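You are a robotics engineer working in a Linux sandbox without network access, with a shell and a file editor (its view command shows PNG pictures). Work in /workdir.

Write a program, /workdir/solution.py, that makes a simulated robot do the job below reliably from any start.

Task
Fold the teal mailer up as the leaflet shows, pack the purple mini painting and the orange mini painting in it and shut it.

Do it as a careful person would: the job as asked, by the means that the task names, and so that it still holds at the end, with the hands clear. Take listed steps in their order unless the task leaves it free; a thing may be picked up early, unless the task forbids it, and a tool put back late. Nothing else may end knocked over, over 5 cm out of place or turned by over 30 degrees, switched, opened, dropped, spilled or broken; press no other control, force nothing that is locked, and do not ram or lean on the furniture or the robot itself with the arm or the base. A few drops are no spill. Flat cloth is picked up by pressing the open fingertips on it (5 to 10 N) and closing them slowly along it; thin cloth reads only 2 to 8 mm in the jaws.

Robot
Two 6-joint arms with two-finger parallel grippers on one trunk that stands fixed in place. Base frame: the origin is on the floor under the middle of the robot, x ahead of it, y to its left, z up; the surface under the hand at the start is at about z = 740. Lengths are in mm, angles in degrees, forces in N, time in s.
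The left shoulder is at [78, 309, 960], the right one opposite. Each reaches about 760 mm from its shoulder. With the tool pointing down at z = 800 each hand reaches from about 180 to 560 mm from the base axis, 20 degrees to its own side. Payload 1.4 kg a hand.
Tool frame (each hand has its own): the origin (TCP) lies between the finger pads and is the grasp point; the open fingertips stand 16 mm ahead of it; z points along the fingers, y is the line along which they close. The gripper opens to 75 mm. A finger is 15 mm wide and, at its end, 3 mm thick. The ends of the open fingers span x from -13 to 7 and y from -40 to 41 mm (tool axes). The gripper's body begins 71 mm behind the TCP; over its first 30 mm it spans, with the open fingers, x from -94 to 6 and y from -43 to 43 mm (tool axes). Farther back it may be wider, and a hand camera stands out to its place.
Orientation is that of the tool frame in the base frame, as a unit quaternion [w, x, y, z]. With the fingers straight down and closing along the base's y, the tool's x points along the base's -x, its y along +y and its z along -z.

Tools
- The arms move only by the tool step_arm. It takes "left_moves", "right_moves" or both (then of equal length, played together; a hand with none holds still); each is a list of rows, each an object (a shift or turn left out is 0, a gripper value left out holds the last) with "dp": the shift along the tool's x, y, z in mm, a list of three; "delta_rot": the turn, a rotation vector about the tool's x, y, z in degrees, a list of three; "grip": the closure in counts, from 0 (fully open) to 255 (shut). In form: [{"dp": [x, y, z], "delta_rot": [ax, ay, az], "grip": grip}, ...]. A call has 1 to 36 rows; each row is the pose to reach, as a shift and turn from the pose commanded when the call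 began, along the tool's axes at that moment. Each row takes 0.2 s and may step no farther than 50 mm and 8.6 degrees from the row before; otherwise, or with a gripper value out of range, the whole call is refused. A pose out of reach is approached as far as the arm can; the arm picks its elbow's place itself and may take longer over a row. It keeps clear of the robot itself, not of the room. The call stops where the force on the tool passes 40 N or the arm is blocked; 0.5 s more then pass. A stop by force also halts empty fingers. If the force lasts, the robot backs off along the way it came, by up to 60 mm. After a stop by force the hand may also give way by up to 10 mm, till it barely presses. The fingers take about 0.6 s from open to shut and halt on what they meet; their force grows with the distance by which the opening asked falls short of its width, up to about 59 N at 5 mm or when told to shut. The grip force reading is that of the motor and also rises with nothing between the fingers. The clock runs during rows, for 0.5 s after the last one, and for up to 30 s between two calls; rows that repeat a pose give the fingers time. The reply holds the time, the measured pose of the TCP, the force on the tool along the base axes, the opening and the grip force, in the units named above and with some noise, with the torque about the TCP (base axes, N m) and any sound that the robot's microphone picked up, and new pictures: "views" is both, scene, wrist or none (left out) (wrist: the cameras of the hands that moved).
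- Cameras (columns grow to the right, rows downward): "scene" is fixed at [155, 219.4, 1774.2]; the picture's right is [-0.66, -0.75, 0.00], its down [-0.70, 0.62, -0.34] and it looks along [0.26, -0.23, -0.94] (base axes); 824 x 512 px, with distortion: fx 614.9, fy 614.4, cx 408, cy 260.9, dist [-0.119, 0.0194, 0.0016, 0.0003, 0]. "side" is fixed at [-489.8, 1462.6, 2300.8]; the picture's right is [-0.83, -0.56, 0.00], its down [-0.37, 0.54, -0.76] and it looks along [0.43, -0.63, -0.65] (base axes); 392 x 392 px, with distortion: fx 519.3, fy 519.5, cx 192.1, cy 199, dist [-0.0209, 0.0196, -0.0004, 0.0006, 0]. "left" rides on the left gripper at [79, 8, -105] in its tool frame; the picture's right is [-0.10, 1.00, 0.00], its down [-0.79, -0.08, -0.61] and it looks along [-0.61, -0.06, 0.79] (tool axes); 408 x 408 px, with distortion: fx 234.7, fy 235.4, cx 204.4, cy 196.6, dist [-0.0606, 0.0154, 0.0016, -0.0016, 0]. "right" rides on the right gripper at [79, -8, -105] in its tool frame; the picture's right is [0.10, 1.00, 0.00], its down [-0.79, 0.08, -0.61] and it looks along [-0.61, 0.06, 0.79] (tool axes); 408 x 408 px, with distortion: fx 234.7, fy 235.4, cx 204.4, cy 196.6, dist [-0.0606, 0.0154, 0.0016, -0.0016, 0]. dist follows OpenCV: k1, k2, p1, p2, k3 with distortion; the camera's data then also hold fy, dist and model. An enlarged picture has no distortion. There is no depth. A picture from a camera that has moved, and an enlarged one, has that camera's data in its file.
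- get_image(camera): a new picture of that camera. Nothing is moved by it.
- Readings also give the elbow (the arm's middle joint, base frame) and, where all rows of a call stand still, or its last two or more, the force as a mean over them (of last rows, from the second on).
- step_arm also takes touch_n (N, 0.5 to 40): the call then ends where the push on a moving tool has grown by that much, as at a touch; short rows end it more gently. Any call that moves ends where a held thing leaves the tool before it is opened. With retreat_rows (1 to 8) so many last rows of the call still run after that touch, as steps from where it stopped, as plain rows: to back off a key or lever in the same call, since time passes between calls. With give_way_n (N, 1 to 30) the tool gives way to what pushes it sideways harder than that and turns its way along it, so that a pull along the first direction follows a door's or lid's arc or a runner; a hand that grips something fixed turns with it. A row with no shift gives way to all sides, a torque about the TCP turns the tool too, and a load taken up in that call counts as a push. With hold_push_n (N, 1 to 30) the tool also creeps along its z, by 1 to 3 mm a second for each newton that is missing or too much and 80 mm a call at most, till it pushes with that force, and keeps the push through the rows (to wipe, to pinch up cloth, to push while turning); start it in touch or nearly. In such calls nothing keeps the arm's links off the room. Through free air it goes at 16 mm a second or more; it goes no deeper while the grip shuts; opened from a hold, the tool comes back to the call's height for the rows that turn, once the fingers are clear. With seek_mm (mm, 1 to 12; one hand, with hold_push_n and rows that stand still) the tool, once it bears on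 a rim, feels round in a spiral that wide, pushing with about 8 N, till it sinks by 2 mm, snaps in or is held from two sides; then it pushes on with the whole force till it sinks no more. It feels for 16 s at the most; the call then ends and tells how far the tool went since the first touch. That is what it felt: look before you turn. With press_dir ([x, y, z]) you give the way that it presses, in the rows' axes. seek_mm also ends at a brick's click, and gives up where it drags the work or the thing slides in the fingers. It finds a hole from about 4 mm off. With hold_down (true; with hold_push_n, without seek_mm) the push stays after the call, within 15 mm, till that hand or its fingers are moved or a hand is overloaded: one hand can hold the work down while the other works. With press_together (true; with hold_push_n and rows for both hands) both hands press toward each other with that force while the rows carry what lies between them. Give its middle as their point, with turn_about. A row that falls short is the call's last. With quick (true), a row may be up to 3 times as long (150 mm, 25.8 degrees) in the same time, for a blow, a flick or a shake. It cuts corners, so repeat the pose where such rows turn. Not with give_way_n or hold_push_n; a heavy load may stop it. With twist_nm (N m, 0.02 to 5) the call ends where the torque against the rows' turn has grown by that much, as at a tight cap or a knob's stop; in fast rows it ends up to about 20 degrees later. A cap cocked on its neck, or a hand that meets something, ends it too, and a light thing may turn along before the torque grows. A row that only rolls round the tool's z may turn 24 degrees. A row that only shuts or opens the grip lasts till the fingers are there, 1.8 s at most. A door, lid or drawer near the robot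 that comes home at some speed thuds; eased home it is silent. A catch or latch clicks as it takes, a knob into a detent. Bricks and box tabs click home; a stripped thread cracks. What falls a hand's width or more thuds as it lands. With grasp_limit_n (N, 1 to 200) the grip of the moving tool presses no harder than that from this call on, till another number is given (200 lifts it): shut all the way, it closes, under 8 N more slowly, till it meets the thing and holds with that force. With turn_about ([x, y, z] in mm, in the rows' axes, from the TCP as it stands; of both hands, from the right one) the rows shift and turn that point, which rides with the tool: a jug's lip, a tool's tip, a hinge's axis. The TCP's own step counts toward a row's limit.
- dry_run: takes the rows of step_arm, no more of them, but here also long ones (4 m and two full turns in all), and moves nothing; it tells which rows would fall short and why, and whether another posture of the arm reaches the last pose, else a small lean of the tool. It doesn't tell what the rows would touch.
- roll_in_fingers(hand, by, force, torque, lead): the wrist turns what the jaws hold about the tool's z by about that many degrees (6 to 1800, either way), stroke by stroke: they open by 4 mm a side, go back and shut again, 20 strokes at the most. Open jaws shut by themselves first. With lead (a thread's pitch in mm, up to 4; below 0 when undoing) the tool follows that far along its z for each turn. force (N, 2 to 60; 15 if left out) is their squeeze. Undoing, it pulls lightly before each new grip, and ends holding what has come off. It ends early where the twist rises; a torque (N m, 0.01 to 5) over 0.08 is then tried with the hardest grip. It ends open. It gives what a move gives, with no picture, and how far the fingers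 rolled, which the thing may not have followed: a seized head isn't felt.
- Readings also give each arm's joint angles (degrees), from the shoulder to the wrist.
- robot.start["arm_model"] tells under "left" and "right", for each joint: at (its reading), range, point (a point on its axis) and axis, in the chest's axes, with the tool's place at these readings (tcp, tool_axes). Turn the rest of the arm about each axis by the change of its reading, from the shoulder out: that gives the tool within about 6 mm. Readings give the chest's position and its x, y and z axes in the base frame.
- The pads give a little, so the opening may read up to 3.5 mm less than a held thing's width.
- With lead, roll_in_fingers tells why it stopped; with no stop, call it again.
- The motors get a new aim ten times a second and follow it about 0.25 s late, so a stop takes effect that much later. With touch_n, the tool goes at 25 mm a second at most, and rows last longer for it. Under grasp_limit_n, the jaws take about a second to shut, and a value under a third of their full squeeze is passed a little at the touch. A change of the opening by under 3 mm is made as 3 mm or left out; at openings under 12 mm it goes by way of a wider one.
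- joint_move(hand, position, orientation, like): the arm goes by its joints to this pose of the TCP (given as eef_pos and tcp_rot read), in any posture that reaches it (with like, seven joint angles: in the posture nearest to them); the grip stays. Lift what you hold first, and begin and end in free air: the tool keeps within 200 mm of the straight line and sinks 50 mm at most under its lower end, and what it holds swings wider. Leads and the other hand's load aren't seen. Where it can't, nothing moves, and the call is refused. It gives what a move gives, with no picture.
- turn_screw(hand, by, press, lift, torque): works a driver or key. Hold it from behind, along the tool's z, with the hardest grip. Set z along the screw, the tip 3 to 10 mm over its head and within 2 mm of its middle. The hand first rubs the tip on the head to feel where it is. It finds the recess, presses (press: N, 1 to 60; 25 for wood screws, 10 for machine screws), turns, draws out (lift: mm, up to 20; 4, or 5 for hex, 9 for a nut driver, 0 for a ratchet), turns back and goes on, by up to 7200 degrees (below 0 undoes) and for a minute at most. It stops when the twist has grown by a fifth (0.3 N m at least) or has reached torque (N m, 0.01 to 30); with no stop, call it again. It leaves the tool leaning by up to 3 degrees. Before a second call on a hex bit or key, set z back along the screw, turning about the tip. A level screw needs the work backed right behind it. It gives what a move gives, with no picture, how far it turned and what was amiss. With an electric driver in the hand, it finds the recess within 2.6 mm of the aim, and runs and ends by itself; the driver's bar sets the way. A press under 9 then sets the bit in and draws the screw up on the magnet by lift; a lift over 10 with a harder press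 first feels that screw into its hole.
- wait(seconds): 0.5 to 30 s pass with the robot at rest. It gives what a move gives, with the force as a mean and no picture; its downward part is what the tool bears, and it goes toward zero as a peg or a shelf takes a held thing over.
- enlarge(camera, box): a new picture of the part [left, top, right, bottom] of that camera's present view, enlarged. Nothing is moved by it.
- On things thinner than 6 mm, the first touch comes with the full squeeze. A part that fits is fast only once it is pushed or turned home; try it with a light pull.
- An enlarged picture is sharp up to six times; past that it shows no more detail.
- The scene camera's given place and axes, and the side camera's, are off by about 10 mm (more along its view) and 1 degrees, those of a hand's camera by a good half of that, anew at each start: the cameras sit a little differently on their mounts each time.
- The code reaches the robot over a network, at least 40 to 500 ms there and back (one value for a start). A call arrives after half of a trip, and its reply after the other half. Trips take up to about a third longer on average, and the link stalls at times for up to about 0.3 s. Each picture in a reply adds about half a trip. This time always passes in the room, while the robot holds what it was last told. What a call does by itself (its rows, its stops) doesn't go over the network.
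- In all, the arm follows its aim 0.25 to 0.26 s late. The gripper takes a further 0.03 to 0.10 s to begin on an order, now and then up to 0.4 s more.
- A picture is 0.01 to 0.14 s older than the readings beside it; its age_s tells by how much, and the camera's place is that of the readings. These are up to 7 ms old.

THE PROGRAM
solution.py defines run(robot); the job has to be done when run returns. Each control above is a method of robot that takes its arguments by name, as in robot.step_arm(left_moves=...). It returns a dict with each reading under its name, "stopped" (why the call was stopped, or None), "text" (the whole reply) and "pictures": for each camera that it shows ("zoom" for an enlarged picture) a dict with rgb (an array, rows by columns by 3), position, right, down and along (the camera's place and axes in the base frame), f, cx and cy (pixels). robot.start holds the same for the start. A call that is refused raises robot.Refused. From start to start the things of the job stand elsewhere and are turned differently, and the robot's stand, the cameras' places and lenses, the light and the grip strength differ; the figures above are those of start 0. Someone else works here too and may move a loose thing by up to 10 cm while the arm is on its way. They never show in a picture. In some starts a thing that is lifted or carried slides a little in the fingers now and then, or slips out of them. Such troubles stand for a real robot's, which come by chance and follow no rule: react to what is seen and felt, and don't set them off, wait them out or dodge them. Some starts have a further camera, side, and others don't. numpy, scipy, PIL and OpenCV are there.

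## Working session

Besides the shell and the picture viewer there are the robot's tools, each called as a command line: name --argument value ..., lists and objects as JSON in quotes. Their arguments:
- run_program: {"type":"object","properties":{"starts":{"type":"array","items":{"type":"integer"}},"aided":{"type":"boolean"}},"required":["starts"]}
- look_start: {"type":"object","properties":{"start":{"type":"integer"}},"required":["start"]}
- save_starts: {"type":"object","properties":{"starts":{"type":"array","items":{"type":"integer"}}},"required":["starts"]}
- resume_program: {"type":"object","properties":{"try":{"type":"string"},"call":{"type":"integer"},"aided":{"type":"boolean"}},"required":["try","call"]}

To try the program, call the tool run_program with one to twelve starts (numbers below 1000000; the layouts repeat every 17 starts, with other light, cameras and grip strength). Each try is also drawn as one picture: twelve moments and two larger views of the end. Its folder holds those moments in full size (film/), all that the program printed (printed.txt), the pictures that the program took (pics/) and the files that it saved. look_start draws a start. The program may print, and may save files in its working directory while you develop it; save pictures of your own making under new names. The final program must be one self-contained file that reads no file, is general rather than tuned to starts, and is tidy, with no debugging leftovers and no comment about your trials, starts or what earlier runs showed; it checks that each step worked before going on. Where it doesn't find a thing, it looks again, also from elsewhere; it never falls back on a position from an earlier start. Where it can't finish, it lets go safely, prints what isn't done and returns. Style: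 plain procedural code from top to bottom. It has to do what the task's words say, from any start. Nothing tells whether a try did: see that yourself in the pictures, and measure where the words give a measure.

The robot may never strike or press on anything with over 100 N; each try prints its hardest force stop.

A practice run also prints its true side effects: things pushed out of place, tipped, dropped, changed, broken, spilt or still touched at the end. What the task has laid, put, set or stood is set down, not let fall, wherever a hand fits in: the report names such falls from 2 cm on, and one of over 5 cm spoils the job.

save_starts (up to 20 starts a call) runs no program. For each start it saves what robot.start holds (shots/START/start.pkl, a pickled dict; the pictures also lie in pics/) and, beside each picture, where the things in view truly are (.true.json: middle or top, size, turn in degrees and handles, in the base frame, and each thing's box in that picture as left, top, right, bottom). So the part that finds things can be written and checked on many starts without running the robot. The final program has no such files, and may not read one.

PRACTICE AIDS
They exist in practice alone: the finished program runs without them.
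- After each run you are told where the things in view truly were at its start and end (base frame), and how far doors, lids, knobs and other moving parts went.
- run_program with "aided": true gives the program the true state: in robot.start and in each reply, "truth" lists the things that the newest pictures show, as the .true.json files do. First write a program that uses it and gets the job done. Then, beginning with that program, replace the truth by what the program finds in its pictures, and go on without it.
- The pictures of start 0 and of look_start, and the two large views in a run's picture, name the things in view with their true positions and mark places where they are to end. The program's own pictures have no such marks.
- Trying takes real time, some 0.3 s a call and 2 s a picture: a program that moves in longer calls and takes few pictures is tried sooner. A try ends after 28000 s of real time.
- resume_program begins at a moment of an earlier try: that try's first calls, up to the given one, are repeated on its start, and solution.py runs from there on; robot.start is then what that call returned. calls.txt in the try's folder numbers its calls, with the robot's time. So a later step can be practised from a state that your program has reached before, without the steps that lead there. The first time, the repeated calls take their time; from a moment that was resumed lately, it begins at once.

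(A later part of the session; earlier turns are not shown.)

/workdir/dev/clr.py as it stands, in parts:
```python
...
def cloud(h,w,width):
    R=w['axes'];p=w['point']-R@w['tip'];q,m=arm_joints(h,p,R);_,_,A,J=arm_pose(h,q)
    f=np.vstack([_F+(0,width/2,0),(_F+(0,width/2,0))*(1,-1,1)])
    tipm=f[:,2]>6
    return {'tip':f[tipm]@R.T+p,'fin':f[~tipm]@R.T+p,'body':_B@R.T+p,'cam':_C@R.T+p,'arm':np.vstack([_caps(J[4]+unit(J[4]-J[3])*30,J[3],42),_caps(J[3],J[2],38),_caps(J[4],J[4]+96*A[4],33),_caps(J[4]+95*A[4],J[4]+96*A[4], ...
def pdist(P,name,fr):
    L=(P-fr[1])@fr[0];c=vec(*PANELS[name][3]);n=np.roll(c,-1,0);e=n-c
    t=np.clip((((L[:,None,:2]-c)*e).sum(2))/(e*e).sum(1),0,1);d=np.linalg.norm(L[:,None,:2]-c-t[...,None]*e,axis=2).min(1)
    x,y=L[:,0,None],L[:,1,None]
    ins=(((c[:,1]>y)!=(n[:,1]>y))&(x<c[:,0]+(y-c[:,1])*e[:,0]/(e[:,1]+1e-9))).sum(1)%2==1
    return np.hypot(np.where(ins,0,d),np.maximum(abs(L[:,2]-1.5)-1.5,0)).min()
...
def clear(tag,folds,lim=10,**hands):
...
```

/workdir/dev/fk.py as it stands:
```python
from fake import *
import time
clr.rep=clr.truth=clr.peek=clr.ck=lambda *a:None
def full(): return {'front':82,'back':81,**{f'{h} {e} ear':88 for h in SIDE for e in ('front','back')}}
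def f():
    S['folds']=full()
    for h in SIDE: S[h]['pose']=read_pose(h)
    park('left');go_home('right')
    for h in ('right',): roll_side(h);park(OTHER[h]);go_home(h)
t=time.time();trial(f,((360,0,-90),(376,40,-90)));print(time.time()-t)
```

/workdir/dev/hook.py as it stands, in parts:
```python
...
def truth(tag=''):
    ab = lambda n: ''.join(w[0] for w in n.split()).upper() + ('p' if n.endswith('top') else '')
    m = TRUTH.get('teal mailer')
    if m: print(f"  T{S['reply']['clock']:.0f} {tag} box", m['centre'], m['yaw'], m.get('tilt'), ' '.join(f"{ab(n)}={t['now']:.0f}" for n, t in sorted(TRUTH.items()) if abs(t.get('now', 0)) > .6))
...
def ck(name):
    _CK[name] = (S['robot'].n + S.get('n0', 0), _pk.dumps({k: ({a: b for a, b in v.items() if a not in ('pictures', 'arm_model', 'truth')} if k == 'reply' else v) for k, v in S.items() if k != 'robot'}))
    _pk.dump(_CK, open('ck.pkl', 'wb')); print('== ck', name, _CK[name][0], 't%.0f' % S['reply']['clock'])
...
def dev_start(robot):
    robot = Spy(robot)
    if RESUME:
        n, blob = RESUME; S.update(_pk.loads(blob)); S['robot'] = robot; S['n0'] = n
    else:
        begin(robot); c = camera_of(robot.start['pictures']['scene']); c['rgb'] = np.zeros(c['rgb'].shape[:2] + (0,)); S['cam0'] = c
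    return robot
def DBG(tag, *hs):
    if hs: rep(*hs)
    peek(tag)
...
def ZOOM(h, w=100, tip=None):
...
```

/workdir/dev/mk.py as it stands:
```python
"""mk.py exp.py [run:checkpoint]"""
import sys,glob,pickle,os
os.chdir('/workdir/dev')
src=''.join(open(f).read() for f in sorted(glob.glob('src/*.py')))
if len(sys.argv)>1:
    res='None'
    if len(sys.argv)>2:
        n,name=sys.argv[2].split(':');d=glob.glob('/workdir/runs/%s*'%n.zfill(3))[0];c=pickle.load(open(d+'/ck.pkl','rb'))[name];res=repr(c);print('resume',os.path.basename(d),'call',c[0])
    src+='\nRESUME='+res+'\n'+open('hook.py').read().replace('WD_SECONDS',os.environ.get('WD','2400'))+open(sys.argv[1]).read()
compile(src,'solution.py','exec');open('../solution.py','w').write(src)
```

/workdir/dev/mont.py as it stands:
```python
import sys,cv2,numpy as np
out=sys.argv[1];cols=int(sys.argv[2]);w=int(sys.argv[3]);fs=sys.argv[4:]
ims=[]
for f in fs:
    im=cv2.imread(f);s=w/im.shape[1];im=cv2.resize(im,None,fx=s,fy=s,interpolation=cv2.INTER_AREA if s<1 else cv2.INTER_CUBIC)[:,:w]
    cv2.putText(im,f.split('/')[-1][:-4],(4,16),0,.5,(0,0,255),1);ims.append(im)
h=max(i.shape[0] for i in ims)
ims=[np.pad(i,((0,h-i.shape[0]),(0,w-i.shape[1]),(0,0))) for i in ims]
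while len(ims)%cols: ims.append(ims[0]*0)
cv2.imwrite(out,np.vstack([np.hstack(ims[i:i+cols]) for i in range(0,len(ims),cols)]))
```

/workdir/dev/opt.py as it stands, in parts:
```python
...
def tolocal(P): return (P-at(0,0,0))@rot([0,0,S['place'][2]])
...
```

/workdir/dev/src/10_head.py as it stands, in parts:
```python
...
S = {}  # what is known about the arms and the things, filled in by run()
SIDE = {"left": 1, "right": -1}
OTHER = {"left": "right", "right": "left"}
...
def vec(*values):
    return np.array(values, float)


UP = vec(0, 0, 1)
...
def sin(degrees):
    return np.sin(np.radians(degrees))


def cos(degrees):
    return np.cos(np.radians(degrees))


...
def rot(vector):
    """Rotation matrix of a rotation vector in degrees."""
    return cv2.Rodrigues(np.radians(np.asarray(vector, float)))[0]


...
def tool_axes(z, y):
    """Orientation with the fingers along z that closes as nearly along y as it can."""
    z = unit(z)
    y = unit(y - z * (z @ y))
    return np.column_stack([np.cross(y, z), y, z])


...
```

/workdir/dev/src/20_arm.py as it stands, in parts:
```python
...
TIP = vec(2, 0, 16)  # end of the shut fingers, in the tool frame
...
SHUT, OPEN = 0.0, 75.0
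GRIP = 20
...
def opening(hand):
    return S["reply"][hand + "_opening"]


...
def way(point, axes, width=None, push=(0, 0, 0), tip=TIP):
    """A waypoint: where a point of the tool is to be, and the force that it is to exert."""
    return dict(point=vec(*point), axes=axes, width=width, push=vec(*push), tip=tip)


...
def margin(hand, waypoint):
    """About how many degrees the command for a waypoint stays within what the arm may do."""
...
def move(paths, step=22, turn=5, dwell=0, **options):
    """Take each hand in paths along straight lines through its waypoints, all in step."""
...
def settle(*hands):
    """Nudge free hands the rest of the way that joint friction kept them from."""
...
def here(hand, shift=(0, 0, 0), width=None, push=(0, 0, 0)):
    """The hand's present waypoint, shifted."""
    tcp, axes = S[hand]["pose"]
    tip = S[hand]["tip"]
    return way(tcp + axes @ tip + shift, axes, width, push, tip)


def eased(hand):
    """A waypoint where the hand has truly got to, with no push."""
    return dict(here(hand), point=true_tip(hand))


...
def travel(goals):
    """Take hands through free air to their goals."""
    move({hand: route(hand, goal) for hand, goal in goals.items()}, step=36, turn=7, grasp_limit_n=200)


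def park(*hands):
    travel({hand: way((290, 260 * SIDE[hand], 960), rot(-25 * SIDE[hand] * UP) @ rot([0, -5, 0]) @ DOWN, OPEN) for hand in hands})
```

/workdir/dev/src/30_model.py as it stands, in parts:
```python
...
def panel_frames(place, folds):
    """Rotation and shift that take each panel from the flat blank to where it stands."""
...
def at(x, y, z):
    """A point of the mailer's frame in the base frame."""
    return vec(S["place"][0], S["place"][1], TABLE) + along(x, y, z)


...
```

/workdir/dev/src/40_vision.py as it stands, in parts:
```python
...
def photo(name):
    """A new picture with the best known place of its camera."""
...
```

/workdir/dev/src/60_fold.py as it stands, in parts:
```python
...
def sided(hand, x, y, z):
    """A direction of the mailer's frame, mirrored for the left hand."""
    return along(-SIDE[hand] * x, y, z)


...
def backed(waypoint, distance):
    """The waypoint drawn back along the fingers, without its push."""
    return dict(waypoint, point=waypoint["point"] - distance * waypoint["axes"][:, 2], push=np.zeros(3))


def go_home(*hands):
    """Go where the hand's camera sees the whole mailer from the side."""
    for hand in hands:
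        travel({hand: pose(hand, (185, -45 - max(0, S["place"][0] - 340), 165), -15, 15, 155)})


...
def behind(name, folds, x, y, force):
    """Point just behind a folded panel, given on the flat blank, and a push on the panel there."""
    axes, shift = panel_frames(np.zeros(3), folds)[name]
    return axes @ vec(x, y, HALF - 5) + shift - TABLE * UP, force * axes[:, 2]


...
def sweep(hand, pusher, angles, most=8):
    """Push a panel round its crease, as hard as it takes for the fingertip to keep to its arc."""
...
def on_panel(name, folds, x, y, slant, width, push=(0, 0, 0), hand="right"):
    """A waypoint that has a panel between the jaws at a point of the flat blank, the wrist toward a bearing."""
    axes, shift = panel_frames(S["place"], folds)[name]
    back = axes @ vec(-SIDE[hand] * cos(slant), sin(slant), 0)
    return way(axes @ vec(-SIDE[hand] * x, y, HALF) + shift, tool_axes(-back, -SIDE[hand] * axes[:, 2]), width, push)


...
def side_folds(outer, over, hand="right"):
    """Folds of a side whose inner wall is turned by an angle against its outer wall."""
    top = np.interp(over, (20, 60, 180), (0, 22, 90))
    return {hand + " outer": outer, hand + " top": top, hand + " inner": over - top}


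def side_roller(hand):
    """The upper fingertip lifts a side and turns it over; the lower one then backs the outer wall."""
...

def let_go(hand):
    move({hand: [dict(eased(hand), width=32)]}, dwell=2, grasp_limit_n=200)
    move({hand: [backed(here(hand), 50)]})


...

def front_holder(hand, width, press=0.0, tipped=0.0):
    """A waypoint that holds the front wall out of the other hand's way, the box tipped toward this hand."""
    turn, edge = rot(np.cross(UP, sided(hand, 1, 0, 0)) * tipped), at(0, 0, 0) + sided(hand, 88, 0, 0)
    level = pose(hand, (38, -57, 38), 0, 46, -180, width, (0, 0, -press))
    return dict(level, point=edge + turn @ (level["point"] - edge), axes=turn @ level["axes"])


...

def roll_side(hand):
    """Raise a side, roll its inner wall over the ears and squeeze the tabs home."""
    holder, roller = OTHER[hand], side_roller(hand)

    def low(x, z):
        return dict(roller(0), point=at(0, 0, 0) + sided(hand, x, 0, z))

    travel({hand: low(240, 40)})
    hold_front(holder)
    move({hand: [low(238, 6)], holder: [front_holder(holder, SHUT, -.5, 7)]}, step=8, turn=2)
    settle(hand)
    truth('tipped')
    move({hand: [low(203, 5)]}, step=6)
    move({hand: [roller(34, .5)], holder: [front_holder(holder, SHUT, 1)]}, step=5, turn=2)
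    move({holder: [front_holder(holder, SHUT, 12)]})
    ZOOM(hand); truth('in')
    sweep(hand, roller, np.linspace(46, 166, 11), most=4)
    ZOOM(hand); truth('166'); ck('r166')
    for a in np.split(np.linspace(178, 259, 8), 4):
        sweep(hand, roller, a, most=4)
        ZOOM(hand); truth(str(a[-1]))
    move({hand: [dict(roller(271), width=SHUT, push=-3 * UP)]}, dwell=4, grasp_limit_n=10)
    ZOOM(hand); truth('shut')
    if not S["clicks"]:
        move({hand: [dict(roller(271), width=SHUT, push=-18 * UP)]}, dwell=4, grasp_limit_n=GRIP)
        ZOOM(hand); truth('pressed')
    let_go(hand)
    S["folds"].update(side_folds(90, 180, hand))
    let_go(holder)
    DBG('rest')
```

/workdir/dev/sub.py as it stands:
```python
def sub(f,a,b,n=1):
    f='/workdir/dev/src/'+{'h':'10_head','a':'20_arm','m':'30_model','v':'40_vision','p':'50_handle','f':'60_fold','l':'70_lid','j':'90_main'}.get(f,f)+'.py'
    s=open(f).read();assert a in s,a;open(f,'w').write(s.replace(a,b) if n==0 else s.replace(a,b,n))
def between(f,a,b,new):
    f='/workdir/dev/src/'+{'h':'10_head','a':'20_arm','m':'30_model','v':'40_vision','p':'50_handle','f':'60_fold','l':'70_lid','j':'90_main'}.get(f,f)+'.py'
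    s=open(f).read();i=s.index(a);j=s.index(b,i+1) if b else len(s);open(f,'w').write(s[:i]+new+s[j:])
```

```bash
cd /workdir/dev; python3 - <<'E'
from sub import *
between('f','def side_roller','def front_grip','''def side_roller(hand):
    """The upper fingertip lifts a side and turns it over; the lower one then backs the outer wall."""
    def pusher(angle, force=0.0):
        outer, over = (np.interp(angle, (0, 20, 42, 68, 94, 120, 146, 166, 271), values) for values in (
            (0, 0, 12, 30, 50, 70, 88, 91, 91), (0, 20, 30, 38, 44, 50, 58, 75, 180)))
        upper, push = behind("right inner", side_folds(outer, over), np.interp(angle, (120, 166, 271), (198, 191, 204)), 0, force)
        upper[2] = max(upper[2], 2)
        lean = np.interp(angle, (20, 94, 146, 166, 190, 213, 236, 259), (53, 58, 54, 45, 31, 20, 10, 2))
        tilt = np.interp(angle, (42, 146, 200), (8, 22, 32))
        width = min(np.interp(angle, (68, 120), (SHUT, 58)), (96 - upper[0]) / cos(lean) - 3 if angle > 130 else OPEN)
        wrist = sided(hand, sin(lean) * cos(tilt), -sin(tilt), cos(lean) * cos(tilt))
        jaws = sided(hand, cos(lean), 0, -sin(lean))
        tip = vec(2, -SIDE[hand] * (width / 2 + 1.5), 16)
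        return way(at(0, 0, 0) + sided(hand, *upper), tool_axes(-wrist, SIDE[hand] * jaws), width, sided(hand, *push), tip)

    return pusher


''')
E
cat > g3.py <<'E'
from opt import *
for h in SIDE: S[h].update(tip=TIP)
S['place']=vec(366,21,-90)
r=side_roller('right')
for a in (120,131,146,150,166,178,190,201,213,224,236,247,259,271):
    w=r(a);print(a,round(w['width']),tolocal(w['point']),round(margin('right',w)),end=' ');clear('',{'back':92,'front':82},lim=25,right=w)
for slant,x,y in ((0,68,185),(10,66,190),(20,62,200),(20,58,215),(30,54,205),(30,48,215),(40,44,215)):
  for flip in (0,180):
   print(slant,x,y,flip,end=' ')
   for pl in ((360,0,-90),(376,40,-90)):
    S['place']=vec(*pl)
    T={a:cKDTree(np.vstack(list(cloud('right',r(a),r(a)['width'])[0].values()))) for a in (230,264)}
    o=[]
    for back in (68,78,92):
        w=on_panel('lid',{'back':back},x,y,slant,3,hand='left');w['axes']=w['axes']@rot([0,0,flip])
        o+=[round(min(margin('left',w),margin('left',backed(w,75))))]
    cl,q,m=cloud('left',w,3);P=np.vstack(list(cl.values()))
    w0=on_panel('lid',{'back':76},x,y,slant,3,hand='left');w0['axes']=w0['axes']@rot([0,0,flip]);P0=np.vstack(list(cloud('left',backed(w0,75),50)[0].values()))
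    i=P0[:,0].argmax()
    print(o,[round(T[a].query(P)[0].min()) for a in T],'far',P0[i],end=' ')
   c2={k:v for k,v in cl.items() if k in('body','cam')};fr=panel_frames(S['place'],{'back':92})
   print({n:round(min(pdist(v,n,fr[n]) for v in c2.values())) for n in ('flap','left wing')})
E
python3 g3.py
```

```text
120 58 [ 94.  -0. 105.] 22  r m34
131 26 [ 80.  -0. 102.] 22  r m33 fin/RW 6
146 56 [61. -0. 95.] 19  r m32 fin/RW 0 body/RW 10
150 57 [59. -0. 93.] 19  r m32 fin/RW 0 body/RW 8
166 58 [53. -0. 83.] 17  r m32 fin/RW 0 body/RW 4
178 57 [49. -0. 76.] 16  r m33 fin/RW 0 body/RW 3
190 55 [46. -0. 68.] 15  r m35 fin/lid 4 fin/RW 0 body/lid 14 body/flap 19 body/RW 2
201 53 [45. -0. 60.] 14  r m36 fin/lid 1 fin/flap 6 fin/RW 1 body/lid 6 body/flap 11 body/RW 5
213 50 [46. -0. 51.] 14  r m40 fin/lid 1 fin/flap 10 fin/RW 1 body/lid 5 body/flap 10 body/RW 5
224 46 [49. -0. 43.] 14  r m43 fin/lid 1 fin/RW 2 body/lid 5 body/flap 13 body/RW 6
236 40 [53. -0. 35.] 14  r m46 fin/lid 2 fin/RW 2 body/lid 6 body/flap 17 body/RW 6 arm/flap 20
247 34 [59. -0. 28.] 14  r m48 fin/lid 2 fin/RW 2 body/lid 6 body/flap 20 body/RW 6 arm/flap 18
259 26 [67. -0. 22.] 14  r m50 fin/lid 2 fin/RW 2 body/lid 6 body/flap 24 body/RW 6 arm/flap 17
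271 17 [76. -0. 18.] 14  r m49 fin/lid 2 fin/RW 2 body/front 25 body/lid 6 body/RW 6 arm/flap 16
0 68 185 0 [-135, -142, -151] [120, 112] far [554. 331. 942.] [-127, -136, -146] [120, 112] far [567. 368. 942.] {'flap': 68, 'left wing': 9}
0 68 185 180 [-150, -154, -159] [120, 112] far [538. 333. 847.] [-144, -148, -153] [120, 112] far [551. 370. 849.] {'flap': 78, 'left wing': 9}
10 66 190 0 [4, 8, 8] [117, 110] far [572. 314. 952.] [-23, -9, -12] [117, 110] far [579. 353. 915.] {'flap': 53, 'left wing': 6}
10 66 190 180 [-11, -11, -9] [117, 110] far [547. 334. 845.] [-11, -1, 8] [117, 110] far [551. 372. 817.] {'flap': 67, 'left wing': 6}
20 62 200 0 [4, 18, 18] [113, 99] far [ 583.  294. 1023.] [-17, 4, 15] [113, 97] far [600. 325. 999.] {'flap': 40, 'left wing': 17}
20 62 200 180 [7, 6, 5] [113, 105] far [563. 324. 920.] [-4, 10, 18] [113, 104] far [576. 363. 898.] {'flap': 55, 'left wing': 7}
20 58 215 0 [2, 18, 18] [110, 92] far [ 586.  290. 1040.] [-21, 2, 17] [110, 90] far [ 604.  329. 1017.] {'flap': 41, 'left wing': 29}
20 58 215 180 [6, 5, 4] [110, 94] far [567. 319. 937.] [-6, 8, 18] [110, 92] far [580. 359. 915.] {'flap': 51, 'left wing': 8}
30 54 205 0 [-2, 21, 29] [101, 81] far [ 592.  273. 1058.] [-25, 7, 28] [100, 80] far [ 610.  293. 1060.] {'flap': 25, 'left wing': 28}
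30 54 205 180 [9, 9, 8] [104, 97] far [575. 300. 981.] [-5, 13, 20] [104, 95] far [591. 340. 964.] {'flap': 41, 'left wing': 7}
30 48 215 0 [-4, 20, 29] [98, 76] far [ 595.  268. 1062.] [-25, 7, 28] [96, 75] far [ 612.  286. 1072.] {'flap': 24, 'left wing': 36}
30 48 215 180 [8, 8, 6] [100, 87] far [577. 293. 993.] [-6, 12, 18] [100, 85] far [594. 332. 976.] {'flap': 35, 'left wing': 7}
40 44 215 0 [-18, 14, 40] [76, 60] far [ 604.  225. 1087.] [-28, 3, 32] [76, 60] far [ 619.  265. 1101.] {'flap': 15, 'left wing': 42}
40 44 215 180 [1, 9, 7] [95, 84] far [ 587.  273. 1037.] [-12, 10, 17] [95, 82] far [ 604.  313. 1028.] {'flap': 24, 'left wing': 14}
```

```bash
cd /workdir/dev; python3 - <<'E'
from sub import *
between('f','def side_roller','def front_grip','''def side_roller(hand):
    """The upper fingertip lifts a side and turns it over; the lower one then backs the outer wall."""
    def pusher(angle, force=0.0):
        outer, over = (np.interp(angle, (0, 20, 42, 68, 94, 120, 146, 166, 271), values) for values in (
            (0, 0, 12, 30, 50, 70, 88, 91, 91), (0, 20, 30, 38, 44, 50, 58, 75, 180)))
        x, y = np.interp(angle, (120, 166, 271), (198, 191, 202)), np.interp(angle, (42, 120, 200, 260), (0, -15, -15, -10))
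        upper, push = behind("right inner", side_folds(outer, over), x, y, force)
        upper[2] = max(upper[2], 2)
        lean = np.interp(angle, (20, 94, 146, 166, 190, 213, 236, 259), (53, 58, 54, 45, 31, 20, 10, 2))
        tilt = np.interp(angle, (42, 146, 180), (8, 30, 34))
        width = min(np.interp(angle, (68, 120), (SHUT, 58)), (96 - upper[0]) / cos(lean) - 3 if angle > 146 else OPEN)
        wrist = sided(hand, sin(lean) * cos(tilt), -sin(tilt), cos(lean) * cos(tilt))
        jaws = sided(hand, cos(lean), 0, -sin(lean))
        tip = vec(2, -SIDE[hand] * (width / 2 + 1.5), 16)
        return way(at(0, 0, 0) + sided(hand, *upper), tool_axes(-wrist, SIDE[hand] * jaws), width, sided(hand, *push), tip)

    return pusher


''')
between('f','def front_holder','def roll_side','''def lid_holder(hand, back, width, press=0.0, tipped=0.0):
    """A waypoint that holds the lid by an upper corner, the box tipped toward this hand."""
    turn, edge = rot(np.cross(UP, sided(hand, 1, 0, 0)) * tipped), at(0, 0, 0) + sided(hand, 88, 0, 0)
    folds = {"back": min(back, 90), "lid": max(back - 90, 0)}
    level = on_panel("lid", folds, 60, 208, 20, width, -press * UP, hand)
    return dict(level, point=edge + turn @ (level["point"] - edge), axes=turn @ level["axes"])


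def hold_lid(hand):
    """Hold the box by its lid, which keeps the back wall upright."""
    back = S["folds"]["back"]
    travel({hand: backed(lid_holder(hand, back, 50), 85)})
    move({hand: [lid_holder(hand, back, 50)]}, step=12)
    move({hand: [lid_holder(hand, back, SHUT)]}, dwell=4, grasp_limit_n=30)
    move({hand: [lid_holder(hand, angle, SHUT, 3) for angle in np.linspace(back, 94, 5)]}, step=8)
    S["folds"]["back"] = 92


''')
between('f','def roll_side',None,'''def roll_side(hand):
    """Raise a side, roll its inner wall over the ears and squeeze the tabs home."""
    holder, roller = OTHER[hand], side_roller(hand)

    def low(x, z):
        return dict(roller(0), point=at(0, 0, 0) + sided(hand, x, 0, z))

    travel({hand: low(240, 40)})
    hold_lid(holder)
    DBG('held', holder)
    move({hand: [low(238, 6)], holder: [lid_holder(holder, 94, SHUT, 0, 7)]}, step=8, turn=2)
    settle(hand)
    DBG('tipped', holder)
    move({hand: [low(203, 5)]}, step=6)
    move({hand: [roller(34, .5)], holder: [lid_holder(holder, 94, SHUT, 1)]}, step=5, turn=2)
    move({holder: [lid_holder(holder, 94, SHUT, 6)]})
    ZOOM(hand); truth('in')
    sweep(hand, roller, np.linspace(46, 166, 11), most=4)
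    ZOOM(hand); truth('166'); ck('r166')
    for a in np.split(np.linspace(178, 259, 8), 4):
        sweep(hand, roller, a, most=4)
        ZOOM(hand); truth(str(a[-1]))
    move({hand: [dict(roller(271), width=SHUT, push=-3 * UP)]}, dwell=4, grasp_limit_n=10)
    ZOOM(hand); truth('shut')
    if not S["clicks"]:
        move({hand: [dict(roller(271), width=SHUT, push=-12 * UP)]}, dwell=4, grasp_limit_n=GRIP)
        ZOOM(hand); truth('pressed')
    let_go(hand)
    S["folds"].update(side_folds(90, 180, hand))
    let_go(holder, 85)
    DBG('rest')
''')
sub('f','''def let_go(hand):
    move({hand: [dict(eased(hand), width=32)]}, dwell=2, grasp_limit_n=200)
    move({hand: [backed(here(hand), 50)]})''','''def let_go(hand, distance=50):
    move({hand: [dict(eased(hand), width=32)]}, dwell=2, grasp_limit_n=200)
    move({hand: [backed(here(hand), distance)]})''')
E
cat > g3.py <<'E'
from opt import *
for h in SIDE: S[h].update(tip=TIP)
S['place']=vec(366,21,-90)
r=side_roller('right')
for a in (42,68,94,120,131,146,150,166,178,190,201,213,224,236,247,259,271):
    w=r(a);print(a,round(w['width']),tolocal(w['point']),round(margin('right',w)),end=' ');clear('',{'back':92,'front':82},lim=22,right=w)
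E
python3 g3.py; python3 fk.py; cat > x2.py <<'E'
def run(robot):
    dev_start(robot)
    roll_side('right'); park('left'); go_home('right'); photo('right'); ck('side1')
E
python3 mk.py x2.py 55:ears
```

```text
42 0 [189.  -0.  40.] 28  r m34
68 0 [168.  -5.  73.] 23  r m34
94 29 [134. -10.  96.] 18  r m31
120 58 [ 94. -15. 105.] 13  r m24
131 58 [ 80. -15. 102.] 12  r m23
146 58 [ 61. -15.  95.] 10  r m21
150 57 [ 59. -15.  93.] 10  r m22
166 58 [ 53. -15.  83.] 9  r m23
178 57 [ 49. -15.  76.] 9  r m25
190 55 [ 46. -15.  68.] 8  r m29
201 53 [ 46. -15.  60.] 8  r m32
213 49 [ 47. -14.  52.] 9  r m35
224 45 [ 49. -13.  44.] 9  r m39
236 40 [ 54. -12.  36.] 9  r m42 body/lid 22 body/RW 22
247 34 [ 60. -11.  30.] 10  r m44 body/front 22 body/lid 21 body/RW 21
259 26 [ 67. -10.  24.] 10  r m47 body/front 19 body/lid 20 body/RFE 21 body/RW 20
271 17 [ 76. -10.  20.] 10  r m46 body/front 16 body/lid 20 body/RFE 18 body/RW 20
(360, 0, -90) {}
(376, 40, -90) {}
0.4652526378631592
resume 055_start11 call 434
```

resume_program --try "055_start11" --call 434 --aided true

```text
start 11: the program crashed; ended at 847 s after 42 calls; force stops 0; side effects: gift box lid is still touched; gift box flap is still touched; gift box left dust is still touched; gift box right side is still touched; gift box right inner is still touched; picture: runs/059_start11/film.png
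truly, at the start (base frame, mm): teal mailer middle [405.0, 61.0, 741.0], turned -70.0 degrees; purple mini painting middle [314.0, -186.0, 749.0], turned -115.0 degrees; teal mailer inside top [409.0, 62.0, 743.0], turned -70.0 degrees; orange mini painting middle [477.0, -279.0, 749.0], turned 2.0 degrees; teal mailer left front ear middle [285.0, 134.0, 741.0], turned to -0.0 degrees (shut 90.0, open 0.0); teal mailer front wall middle [323.0, 30.0, 741.0], turned to 0.0 degrees (shut 90.0, open 0.0); teal mailer left outer wall middle [363.0, 173.0, 741.0], turned to -0.0 degrees (shut 90.0, open 0.0); teal mailer left wall top middle [351.0, 206.0, 741.0], turned to 0.0 degrees (shut 90.0, open 0.0); teal mailer right front ear middle [362.0, -72.0, 741.0], turned to -0.0 degrees (shut 90.0, open 0.0); teal mailer left inner wall middle [339.0, 238.0, 741.0], turned to 0.0 degrees (shut 90.0, open 0.0); teal mailer right inner wall middle [471.0, -117.0, 741.0], turned to 0.0 degrees (shut 90.0, open 0.0); teal mailer left back ear middle [448.0, 194.0, 741.0], turned to 0.0 degrees (shut 90.0, open 0.0); teal mailer right wall top middle [459.0, -84.0, 741.0], turned to 0.0 degrees (shut 90.0, open 0.0); teal mailer back wall middle [488.0, 91.0, 741.0], turned to -0.0 degrees (shut 90.0, open 0.0); teal mailer right outer wall middle [447.0, -52.0, 741.0], turned to -0.0 degrees (shut 90.0, open 0.0); teal mailer right back ear middle [524.0, -12.0, 741.0], turned to 0.0 degrees (shut 90.0, open 0.0)
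truly, at the end (base frame, mm): teal mailer middle [356.0, 14.0, 741.0], turned -91.0 degrees; purple mini painting middle [278.0, -337.0, 749.0], turned 179.0 degrees; teal mailer inside top [360.0, 14.0, 743.0], turned -91.0 degrees; orange mini painting middle [498.0, -341.0, 749.0], turned -1.0 degrees; teal mailer right front ear middle [321.0, -70.0, 774.0], turned to 89.4 degrees (shut 90.0, open 0.0); teal mailer right inner wall middle [355.0, -58.0, 775.0], turned to 67.2 degrees (shut 90.0, open 0.0); teal mailer right outer wall middle [355.0, -74.0, 773.0], turned to 89.1 degrees (shut 90.0, open 0.0); teal mailer right wall top middle [355.0, -71.0, 804.0], turned to 94.9 degrees (shut 90.0, open 0.0); teal mailer left lid wing middle [411.0, 113.0, 860.0], turned to 0.1 degrees (shut 90.0, open 0.0); teal mailer right back ear middle [386.0, -71.0, 771.0], turned to 89.5 degrees (shut 90.0, open 0.0); teal mailer lid middle [409.0, 13.0, 859.0], turned to 3.1 degrees (shut 90.0, open 0.0); teal mailer tuck flap middle [404.0, 13.0, 942.0], turned to -0.8 degrees (shut 90.0, open 0.0); teal mailer front wall middle [297.0, 16.0, 773.0], turned to 85.3 degrees (shut 90.0, open 0.0); teal mailer back wall middle [413.0, 13.0, 773.0], turned to 90.4 degrees (shut 90.0, open 0.0); teal mailer right lid wing middle [408.0, -87.0, 860.0], turned to -3.0 degrees (shut 90.0, open 0.0); teal mailer left back ear middle [389.0, 98.0, 771.0], turned to 90.4 degrees (shut 90.0, open 0.0)
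truly, parts that move: teal mailer left front ear turns from 90 (shut) to 0 (open) degrees: -0 at the start, -0 to 90.6 on the way, 90.5 at the end; teal mailer front wall turns from 90 (shut) to 0 (open) degrees: 0 at the start, 0 to 85.9 on the way, 85.3 at the end; teal mailer left outer wall turns from 90 (shut) to 0 (open) degrees: -0 at the start, -0 to 7.3 on the way, 7.3 at the end; teal mailer left wall top turns from 90 (shut) to 0 (open) degrees: 0 at the start, 0 to 1.1 on the way, 1.1 at the end; teal mailer right front ear turns from 90 (shut) to 0 (open) degrees: -0 at the start, -0 to 92 on the way, 89.4 at the end; teal mailer left inner wall turns from 90 (shut) to 0 (open) degrees: 0 at the start, 0 to 0 on the way, -0 at the end; teal mailer right inner wall turns from 90 (shut) to 0 (open) degrees: 0 at the start, 0 to 67.2 on the way, 67.2 at the end; teal mailer left back ear turns from 90 (shut) to 0 (open) degrees: 0 at the start, 0 to 90.5 on the way, 90.4 at the end
0.9  2.3  4. ] o58.6/0.1
  T832 166 box [356.0, 14.0, 741.0] -91.0 0 BW=90 FW=82 LBE=90 LFE=90 LOW=7 LWTp=1 L=3 RBE=90 RFE=92 RIW=11 RLW=-3 ROW=90 RWTp=53 TF=-1
== ck r166 461 t832
[178:F1.5 e-1,3,4][190:F1.4 e-1,3,2]   t834 r [ 45.8 -12.3  69.9] e[-0.7  2.7  1.5] o55.9/0.4
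  T834 189.57142857142858 box [356.0, 14.0, 741.0] -91.0 0 BW=90 FW=83 LBE=90 LFE=90 LOW=7 LWTp=1 L=3 RBE=90 RFE=92 RIW=12 RLW=-3 ROW=90 RWTp=78 TF=-1
[201:F1.1 e-3,5,4][213:F1.2 e-2,4,3]   t837 r [ 44.5 -10.   54.7] e[-2.3  4.   2.9] o50.0/0.4
  T837 212.71428571428572 box [356.0, 14.0, 741.0] -91.0 0 BW=90 FW=84 LBE=90 LFE=90 LOW=7 LWTp=1 L=3 RBE=90 RFE=91 RIW=24 RLW=-3 ROW=90 RWTp=88 TF=-1
[224:F1.1 e-3,4,2][236:F1.3 e-4,4,4]   t840 r [50.3 -8.3 39.7] e[-3.6  3.8  3.5] o40.2/0.6
  T840 235.85714285714286 box [356.0, 14.0, 741.0] -91.0 0 BW=90 FW=86 LBE=90 LFE=90 LOW=7 LWTp=1 L=3 RBE=90 RFE=89 RIW=36 RLW=-3 ROW=90 RWTp=98 TF=-1
[247:F1.2 e-3,4,4][259:F1.4 e-3,3,3]   t842 r [64.1 -7.  26.9] e[-3.1  3.1  2.7] o26.2/0.3
  T842 259.0 box [356.0, 14.0, 741.0] -91.0 0 BW=90 FW=86 LBE=90 LFE=90 LOW=7 LWTp=1 L=3 RBE=90 RFE=89 RIW=61 RLW=-3 ROW=89 RWTp=98 TF=-1
   t845 r [68.4 -7.5 25.8] e[-7.7  2.5  5.5] o22.7/12.1
  T845 shut box [356.0, 14.0, 741.0] -91.0 0 BW=90 FW=86 LBE=90 LFE=90 LOW=7 LWTp=1 L=3 RBE=90 RFE=89 RIW=64 RLW=-3 ROW=89 RWTp=97 TF=-1
  >> right hand out of reach, approached as far as the arm can: row 3 (row 3: the arm would meet the robot's body; short by 4.0 mm and 1.0 degrees)
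Traceback (most recent call last):
  File "solution.py", line 1494, in run
    roll_side('right'); park('left'); go_home('right'); photo('right'); ck('side1')
    ~~~~~~~~~^^^^^^^^^
  File "solution.py", line 1387, in roll_side
    move({hand: [dict(roller(271), width=SHUT, push=-12 * UP)]}, dwell=4, grasp_limit_n=GRIP)
    ~~~~^^^^^^^^^^^^^^^^^^^^^^^^^^^^^^^^^^^^^^^^^^^^^^^^^^^^^^^^^^^^^^^^^^^^^^^^^^^^^^^^^^^^^
  File "solution.py", line 276, in move
    send({hand: own + own[-1:] * dwell for hand, own in rows.items()}, **options)
    ~~~~^^^^^^^^^^^^^^^^^^^^^^^^^^^^^^^^^^^^^^^^^^^^^^^^^^^^^^^^^^^^^^^^^^^^^^^^^
  File "solution.py", line 248, in send
    raise Trouble("a move was cut short: %s" % (reply["stopped"] or "out of reach"))
<run_path>.Trouble: a move was cut short: out of reach
```

```bash
cd /workdir/dev; cat > x2.py <<'E'
def sq(hand, lean, width, z=20, x=None, push=0):
    """pose by the outer fingertip's inner face on the outer wall"""
    tilt=33
    wrist = sided(hand, sin(lean) * cos(tilt), -sin(tilt), cos(lean) * cos(tilt))
    jaws = sided(hand, cos(lean), 0, -sin(lean))
    o = opening(hand) if x is None else x
    return way(at(0, 0, 0) + sided(hand, 90, -8, z), tool_axes(-wrist, SIDE[hand] * jaws), width, push * UP, vec(2, SIDE[hand] * o / 2, 16))
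def run(robot):
    dev_start(robot); hand='right'; roller=side_roller(hand)
    sweep(hand, roller, np.linspace(178, 259, 8), most=4); ZOOM(hand); truth('259'); ck('r259')
    move({hand:[sq(hand,-2,27)]}); ZOOM(hand); truth('open')
    for F in (12,25):
        move({hand:[sq(hand,-2,SHUT)]}, dwell=3, grasp_limit_n=F); ZOOM(hand); truth('F%d'%F)
        for lean in (2,6,10):
            move({hand:[sq(hand,lean,SHUT,push=1)]}, turn=2, dwell=1); ZOOM(hand); truth('lean%d'%lean)
        for lean in (4,-1):
            move({hand:[sq(hand,lean,SHUT)]}, turn=2, dwell=1); ZOOM(hand); truth('lean%d'%lean)
        if S['clicks']: break
        move({hand:[sq(hand,-2,27,x=27)]}, dwell=2, grasp_limit_n=200); ZOOM(hand); truth('open')
    else:
        move({hand:[sq(hand,0,SHUT)]}, dwell=4, grasp_limit_n=59); ZOOM(hand); truth('F59')
    let_go(hand); let_go('left',85); DBG('rest')
E
python3 mk.py x2.py 59:r166
```

```text
resume 059_start11 call 461
```

resume_program --try "059_start11" --call 461 --aided true

```text
start 11: the program crashed; ended at 876 s after 43 calls; force stops 0; side effects: gift box lid is still touched; gift box flap is still touched; gift box left dust is still touched; gift box right inner is still touched; picture: runs/060_start11/film.png
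truly, at the start (base frame, mm): teal mailer middle [405.0, 61.0, 741.0], turned -70.0 degrees; purple mini painting middle [314.0, -186.0, 749.0], turned -115.0 degrees; teal mailer inside top [409.0, 62.0, 743.0], turned -70.0 degrees; orange mini painting middle [477.0, -279.0, 749.0], turned 2.0 degrees; teal mailer left front ear middle [285.0, 134.0, 741.0], turned to -0.0 degrees (shut 90.0, open 0.0); teal mailer front wall middle [323.0, 30.0, 741.0], turned to 0.0 degrees (shut 90.0, open 0.0); teal mailer left outer wall middle [363.0, 173.0, 741.0], turned to -0.0 degrees (shut 90.0, open 0.0); teal mailer left wall top middle [351.0, 206.0, 741.0], turned to 0.0 degrees (shut 90.0, open 0.0); teal mailer right front ear middle [362.0, -72.0, 741.0], turned to -0.0 degrees (shut 90.0, open 0.0); teal mailer left inner wall middle [339.0, 238.0, 741.0], turned to 0.0 degrees (shut 90.0, open 0.0); teal mailer right inner wall middle [471.0, -117.0, 741.0], turned to 0.0 degrees (shut 90.0, open 0.0); teal mailer left back ear middle [448.0, 194.0, 741.0], turned to 0.0 degrees (shut 90.0, open 0.0); teal mailer right wall top middle [459.0, -84.0, 741.0], turned to 0.0 degrees (shut 90.0, open 0.0); teal mailer back wall middle [488.0, 91.0, 741.0], turned to -0.0 degrees (shut 90.0, open 0.0); teal mailer right outer wall middle [447.0, -52.0, 741.0], turned to -0.0 degrees (shut 90.0, open 0.0); teal mailer right back ear middle [524.0, -12.0, 741.0], turned to 0.0 degrees (shut 90.0, open 0.0)
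truly, at the end (base frame, mm): teal mailer middle [354.0, 12.0, 742.0], turned -91.0 degrees; purple mini painting middle [278.0, -337.0, 749.0], turned 179.0 degrees; teal mailer inside top [358.0, 12.0, 743.0], turned -91.0 degrees; orange mini painting middle [498.0, -341.0, 749.0], turned -1.0 degrees; teal mailer right front ear middle [317.0, -72.0, 775.0], turned to 88.9 degrees (shut 90.0, open 0.0); teal mailer right wall top middle [353.0, -76.0, 807.0], turned to 62.2 degrees (shut 90.0, open 0.0); teal mailer right inner wall middle [353.0, -52.0, 786.0], turned to 77.0 degrees (shut 90.0, open 0.0); teal mailer left lid wing middle [410.0, 112.0, 860.0], turned to 0.1 degrees (shut 90.0, open 0.0); teal mailer right outer wall middle [353.0, -78.0, 774.0], turned to 86.7 degrees (shut 90.0, open 0.0); teal mailer right back ear middle [384.0, -73.0, 772.0], turned to 89.3 degrees (shut 90.0, open 0.0); teal mailer lid middle [408.0, 11.0, 860.0], turned to 3.1 degrees (shut 90.0, open 0.0); teal mailer tuck flap middle [403.0, 12.0, 942.0], turned to -0.8 degrees (shut 90.0, open 0.0); teal mailer front wall middle [294.0, 14.0, 773.0], turned to 82.6 degrees (shut 90.0, open 0.0); teal mailer right lid wing middle [407.0, -89.0, 860.0], turned to -3.0 degrees (shut 90.0, open 0.0); teal mailer back wall middle [411.0, 11.0, 773.0], turned to 90.1 degrees (shut 90.0, open 0.0); teal mailer left back ear middle [388.0, 96.0, 772.0], turned to 90.4 degrees (shut 90.0, open 0.0)
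truly, parts that move: teal mailer left front ear turns from 90 (shut) to 0 (open) degrees: -0 at the start, -0 to 90.6 on the way, 90.5 at the end; teal mailer front wall turns from 90 (shut) to 0 (open) degrees: 0 at the start, 0 to 85.5 on the way, 82.6 at the end; teal mailer left outer wall turns from 90 (shut) to 0 (open) degrees: -0 at the start, -0 to 7.3 on the way, 7.3 at the end; teal mailer left wall top turns from 90 (shut) to 0 (open) degrees: 0 at the start, 0 to 1.1 on the way, 1.1 at the end; teal mailer right front ear turns from 90 (shut) to 0 (open) degrees: -0 at the start, -0 to 92.1 on the way, 88.9 at the end; teal mailer left inner wall turns from 90 (shut) to 0 (open) degrees: 0 at the start, 0 to 0 on the way, -0 at the end; teal mailer right inner wall turns from 90 (shut) to 0 (open) degrees: 0 at the start, 0 to 113.5 on the way, 77 at the end; teal mailer left back ear turns from 90 (shut) to 0 (open) degrees: 0 at the start, 0 to 90.5 on the way, 90.4 at the end
2 LBE=90 L=3 RBE=90 RFE=89 RIW=87 RLW=-3 ROW=89 RWTp=76 TF=-1
   t859 r [97.7 -9.1 20.6] e[ 7.7 -1.1  0.6] o10.0/26.2
  T859 F25 box [357.0, 14.0, 741.0] -91.0 0 BW=90 FW=82 LBE=90 L=3 RBE=90 RFE=90 RIW=111 RLW=-3 ROW=90 RWTp=69 TF=-1
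   t860 r [90.4 -9.6 19.2] e[ 0.4 -1.6 -0.8] o8.6/34.7
  T860 lean2 box [356.0, 13.0, 742.0] -91.0 0 BW=90 FW=82 LBE=90 L=3 RBE=90 RFE=90 RIW=112 RLW=-3 ROW=90 RWTp=68 TF=-1
   t863 r [ 92.5 -11.8  18.9] e[ 2.5 -3.8 -1.1] o9.7/28.0
  T863 lean6 box [353.0, 10.0, 742.0] -91.0 0 BW=90 FW=82 LBE=90 L=3 RBE=90 RFE=90 RIW=113 RLW=-3 ROW=90 RWTp=67 TF=-1
   t864 r [ 92.5 -12.4  18.8] e[ 2.5 -4.4 -1.2] o11.9/25.7
  T864 lean10 box [353.0, 9.0, 742.0] -91.0 0 BW=90 FW=82 LBE=90 L=3 RBE=90 RFE=90 RIW=114 RLW=-3 ROW=90 RWTp=64 TF=-1
   t867 r [ 95.9 -11.5  19.5] e[ 5.9 -3.5 -0.5] o8.9/21.8
  T867 lean4 box [353.0, 9.0, 742.0] -91.0 0 BW=90 FW=82 LBE=90 L=3 RBE=90 RFE=90 RIW=110 RLW=-3 ROW=90 RWTp=70 TF=-1
   t869 r [ 94.4 -11.7  19.9] e[ 4.4 -3.7 -0.1] o8.9/22.0
  T869 lean-1 box [354.0, 9.0, 742.0] -91.0 0 BW=90 FW=83 LBE=90 L=3 RBE=90 RFE=90 RIW=109 RLW=-3 ROW=90 RWTp=72 TF=-1
   t870 r [ 95.5 -10.3  18.7] e[ 5.5 -2.3 -1.3] o27.0/0.3
  T870 open box [353.0, 10.0, 742.0] -91.0 0 BW=90 FW=83 LBE=90 L=3 RBE=90 RFE=90 RIW=107 RLW=-3 ROW=90 RWTp=72 TF=-1
   t872 r [ 97.9 -11.6  18.6] e[ 7.9 -3.6 -1.4] o8.6/50.8
  T872 F59 box [354.0, 13.0, 742.0] -92.0 0 BW=90 FW=83 LBE=90 L=3 RBE=90 RFE=90 RIW=112 RLW=-3 ROW=90 RWTp=68 TF=-1
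  >> right hand out of reach, approached as far as the arm can: row 3 (row 3: the arm would meet the robot's body; short by 13.0 mm and 0.0 degrees)
Traceback (most recent call last):
  File "solution.py", line 1513, in run
    let_go(hand); let_go('left',85); DBG('rest')
    ~~~~~~^^^^^^
  File "solution.py", line 1311, in let_go
    move({hand: [backed(here(hand), distance)]})
    ~~~~^^^^^^^^^^^^^^^^^^^^^^^^^^^^^^^^^^^^^^^^
  File "solution.py", line 276, in move
    send({hand: own + own[-1:] * dwell for hand, own in rows.items()}, **options)
    ~~~~^^^^^^^^^^^^^^^^^^^^^^^^^^^^^^^^^^^^^^^^^^^^^^^^^^^^^^^^^^^^^^^^^^^^^^^^^
  File "solution.py", line 248, in send
    raise Trouble("a move was cut short: %s" % (reply["stopped"] or "out of reach"))
<run_path>.Trouble: a move was cut short: out of reach
```

```bash
cd /workdir/dev; R=../runs/060_start11; sed -e 's/LBE=90 //; s/RLW=-3 //; s/TF=-1//; s/LOW=7 LWTp=1 //' $R/printed.txt | head -32 | cut -c1-170; python3 mont.py /tmp/m.png 3 500 $R/z0[3568].png $R/z1[06].png
```

```text
[178:F1.5 e-1,3,4][190:F1.6 e-1,3,2][201:F1.3 e-1,3,0][213:F1.4 e-2,2,1][224:F1.4 e-0,1,1][236:F1.4 e-1,-0,-0][247:F1.5 e-0,-1,1][259:F1.7 e-2,-1,1]   t842 r [ 65.5 -10.8
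  T842 259 box [357.0, 14.0, 741.0] -91.0 0 BW=90 FW=85 L=3 RBE=90 RFE=90 RIW=66 ROW=89 RWTp=96 
== ck r259 470 t842
   t843 r [ 91.  -10.6  21.5] e[ 1.  -2.6  1.5] o26.7/2.1
  T843 open box [357.0, 14.0, 741.0] -91.0 0 BW=90 FW=86 L=3 RBE=90 RFE=90 RIW=65 ROW=89 RWTp=96 
   t845 r [91.4 -9.7 21.7] e[ 1.4 -1.7  1.7] o25.1/8.2
  T845 F12 box [357.0, 14.0, 741.0] -91.0 0 BW=90 FW=84 L=3 RBE=90 RFE=90 RIW=72 ROW=90 RWTp=90 
   t847 r [ 92.1 -10.3  20.9] e[ 2.1 -2.3  0.9] o20.2/8.9
  T847 lean2 box [357.0, 14.0, 742.0] -91.0 0 BW=90 FW=84 L=3 RBE=90 RFE=89 RIW=82 ROW=89 RWTp=84 
   t849 r [ 90.8 -10.2  20.8] e[ 0.8 -2.2  0.8] o17.8/11.9
  T849 lean6 box [357.0, 14.0, 741.0] -91.0 0 BW=90 FW=83 L=3 RBE=90 RFE=89 RIW=89 ROW=89 RWTp=80 
   t851 r [ 90.6 -10.4  20.5] e[ 0.6 -2.4  0.5] o15.7/11.2
  T851 lean10 box [357.0, 14.0, 742.0] -91.0 0 BW=90 FW=82 L=3 RBE=90 RFE=89 RIW=97 ROW=89 RWTp=75 
   t853 r [90.  -9.7 21.9] e[-0.  -1.7  1.9] o15.4/8.7
  T853 lean4 box [357.0, 14.0, 741.0] -91.0 0 BW=90 FW=82 L=3 RBE=90 RFE=89 RIW=97 ROW=89 RWTp=74 
   t855 r [89.5 -9.9 22. ] e[-0.5 -1.9  2. ] o15.7/10.5
  T855 lean-1 box [357.0, 14.0, 741.0] -91.0 0 BW=90 FW=82 L=3 RBE=90 RFE=92 RIW=100 ROW=90 RWTp=72 
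   t857 r [91.7 -8.5 20.3] e[ 1.7 -0.5  0.3] o26.7/0.6
  T857 open box [357.0, 14.0, 741.0] -91.0 0 BW=90 FW=82 L=3 RBE=90 RFE=89 RIW=87 ROW=89 RWTp=76 
   t859 r [97.7 -9.1 20.6] e[ 7.7 -1.1  0.6] o10.0/26.2
  T859 F25 box [357.0, 14.0, 741.0] -91.0 0 BW=90 FW=82 L=3 RBE=90 RFE=90 RIW=111 ROW=90 RWTp=69 
   t860 r [90.4 -9.6 19.2] e[ 0.4 -1.6 -0.8] o8.6/34.7
  T860 lean2 box [356.0, 13.0, 742.0] -91.0 0 BW=90 FW=82 L=3 RBE=90 RFE=90 RIW=112 ROW=90 RWTp=68 
   t863 r [ 92.5 -11.8  18.9] e[ 2.5 -3.8 -1.1] o9.7/28.0
  T863 lean6 box [353.0, 10.0, 742.0] -91.0 0 BW=90 FW=82 L=3 RBE=90 RFE=90 RIW=113 ROW=90 RWTp=67 
   t864 r [ 92.5 -12.4  18.8] e[ 2.5 -4.4 -1.2] o11.9/25.7
  T864 lean10 box [353.0, 9.0, 742.0] -91.0 0 BW=90 FW=82 L=3 RBE=90 RFE=90 RIW=114 ROW=90 RWTp=64 
   t867 r [ 95.9 -11.5  19.5] e[ 5.9 -3.5 -0.5] o8.9/21.8
  T867 lean4 box [353.0, 9.0, 742.0] -91.0 0 BW=90 FW=82 L=3 RBE=90 RFE=90 RIW=110 ROW=90 RWTp=70 
   t869 r [ 94.4 -11.7  19.9] e[ 4.4 -3.7 -0.1] o8.9/22.0
  T869 lean-1 box [354.0, 9.0, 742.0] -91.0 0 BW=90 FW=83 L=3 RBE=90 RFE=90 RIW=109 ROW=90 RWTp=72 
   t870 r [ 95.5 -10.3  18.7] e[ 5.5 -2.3 -1.3] o27.0/0.3
```

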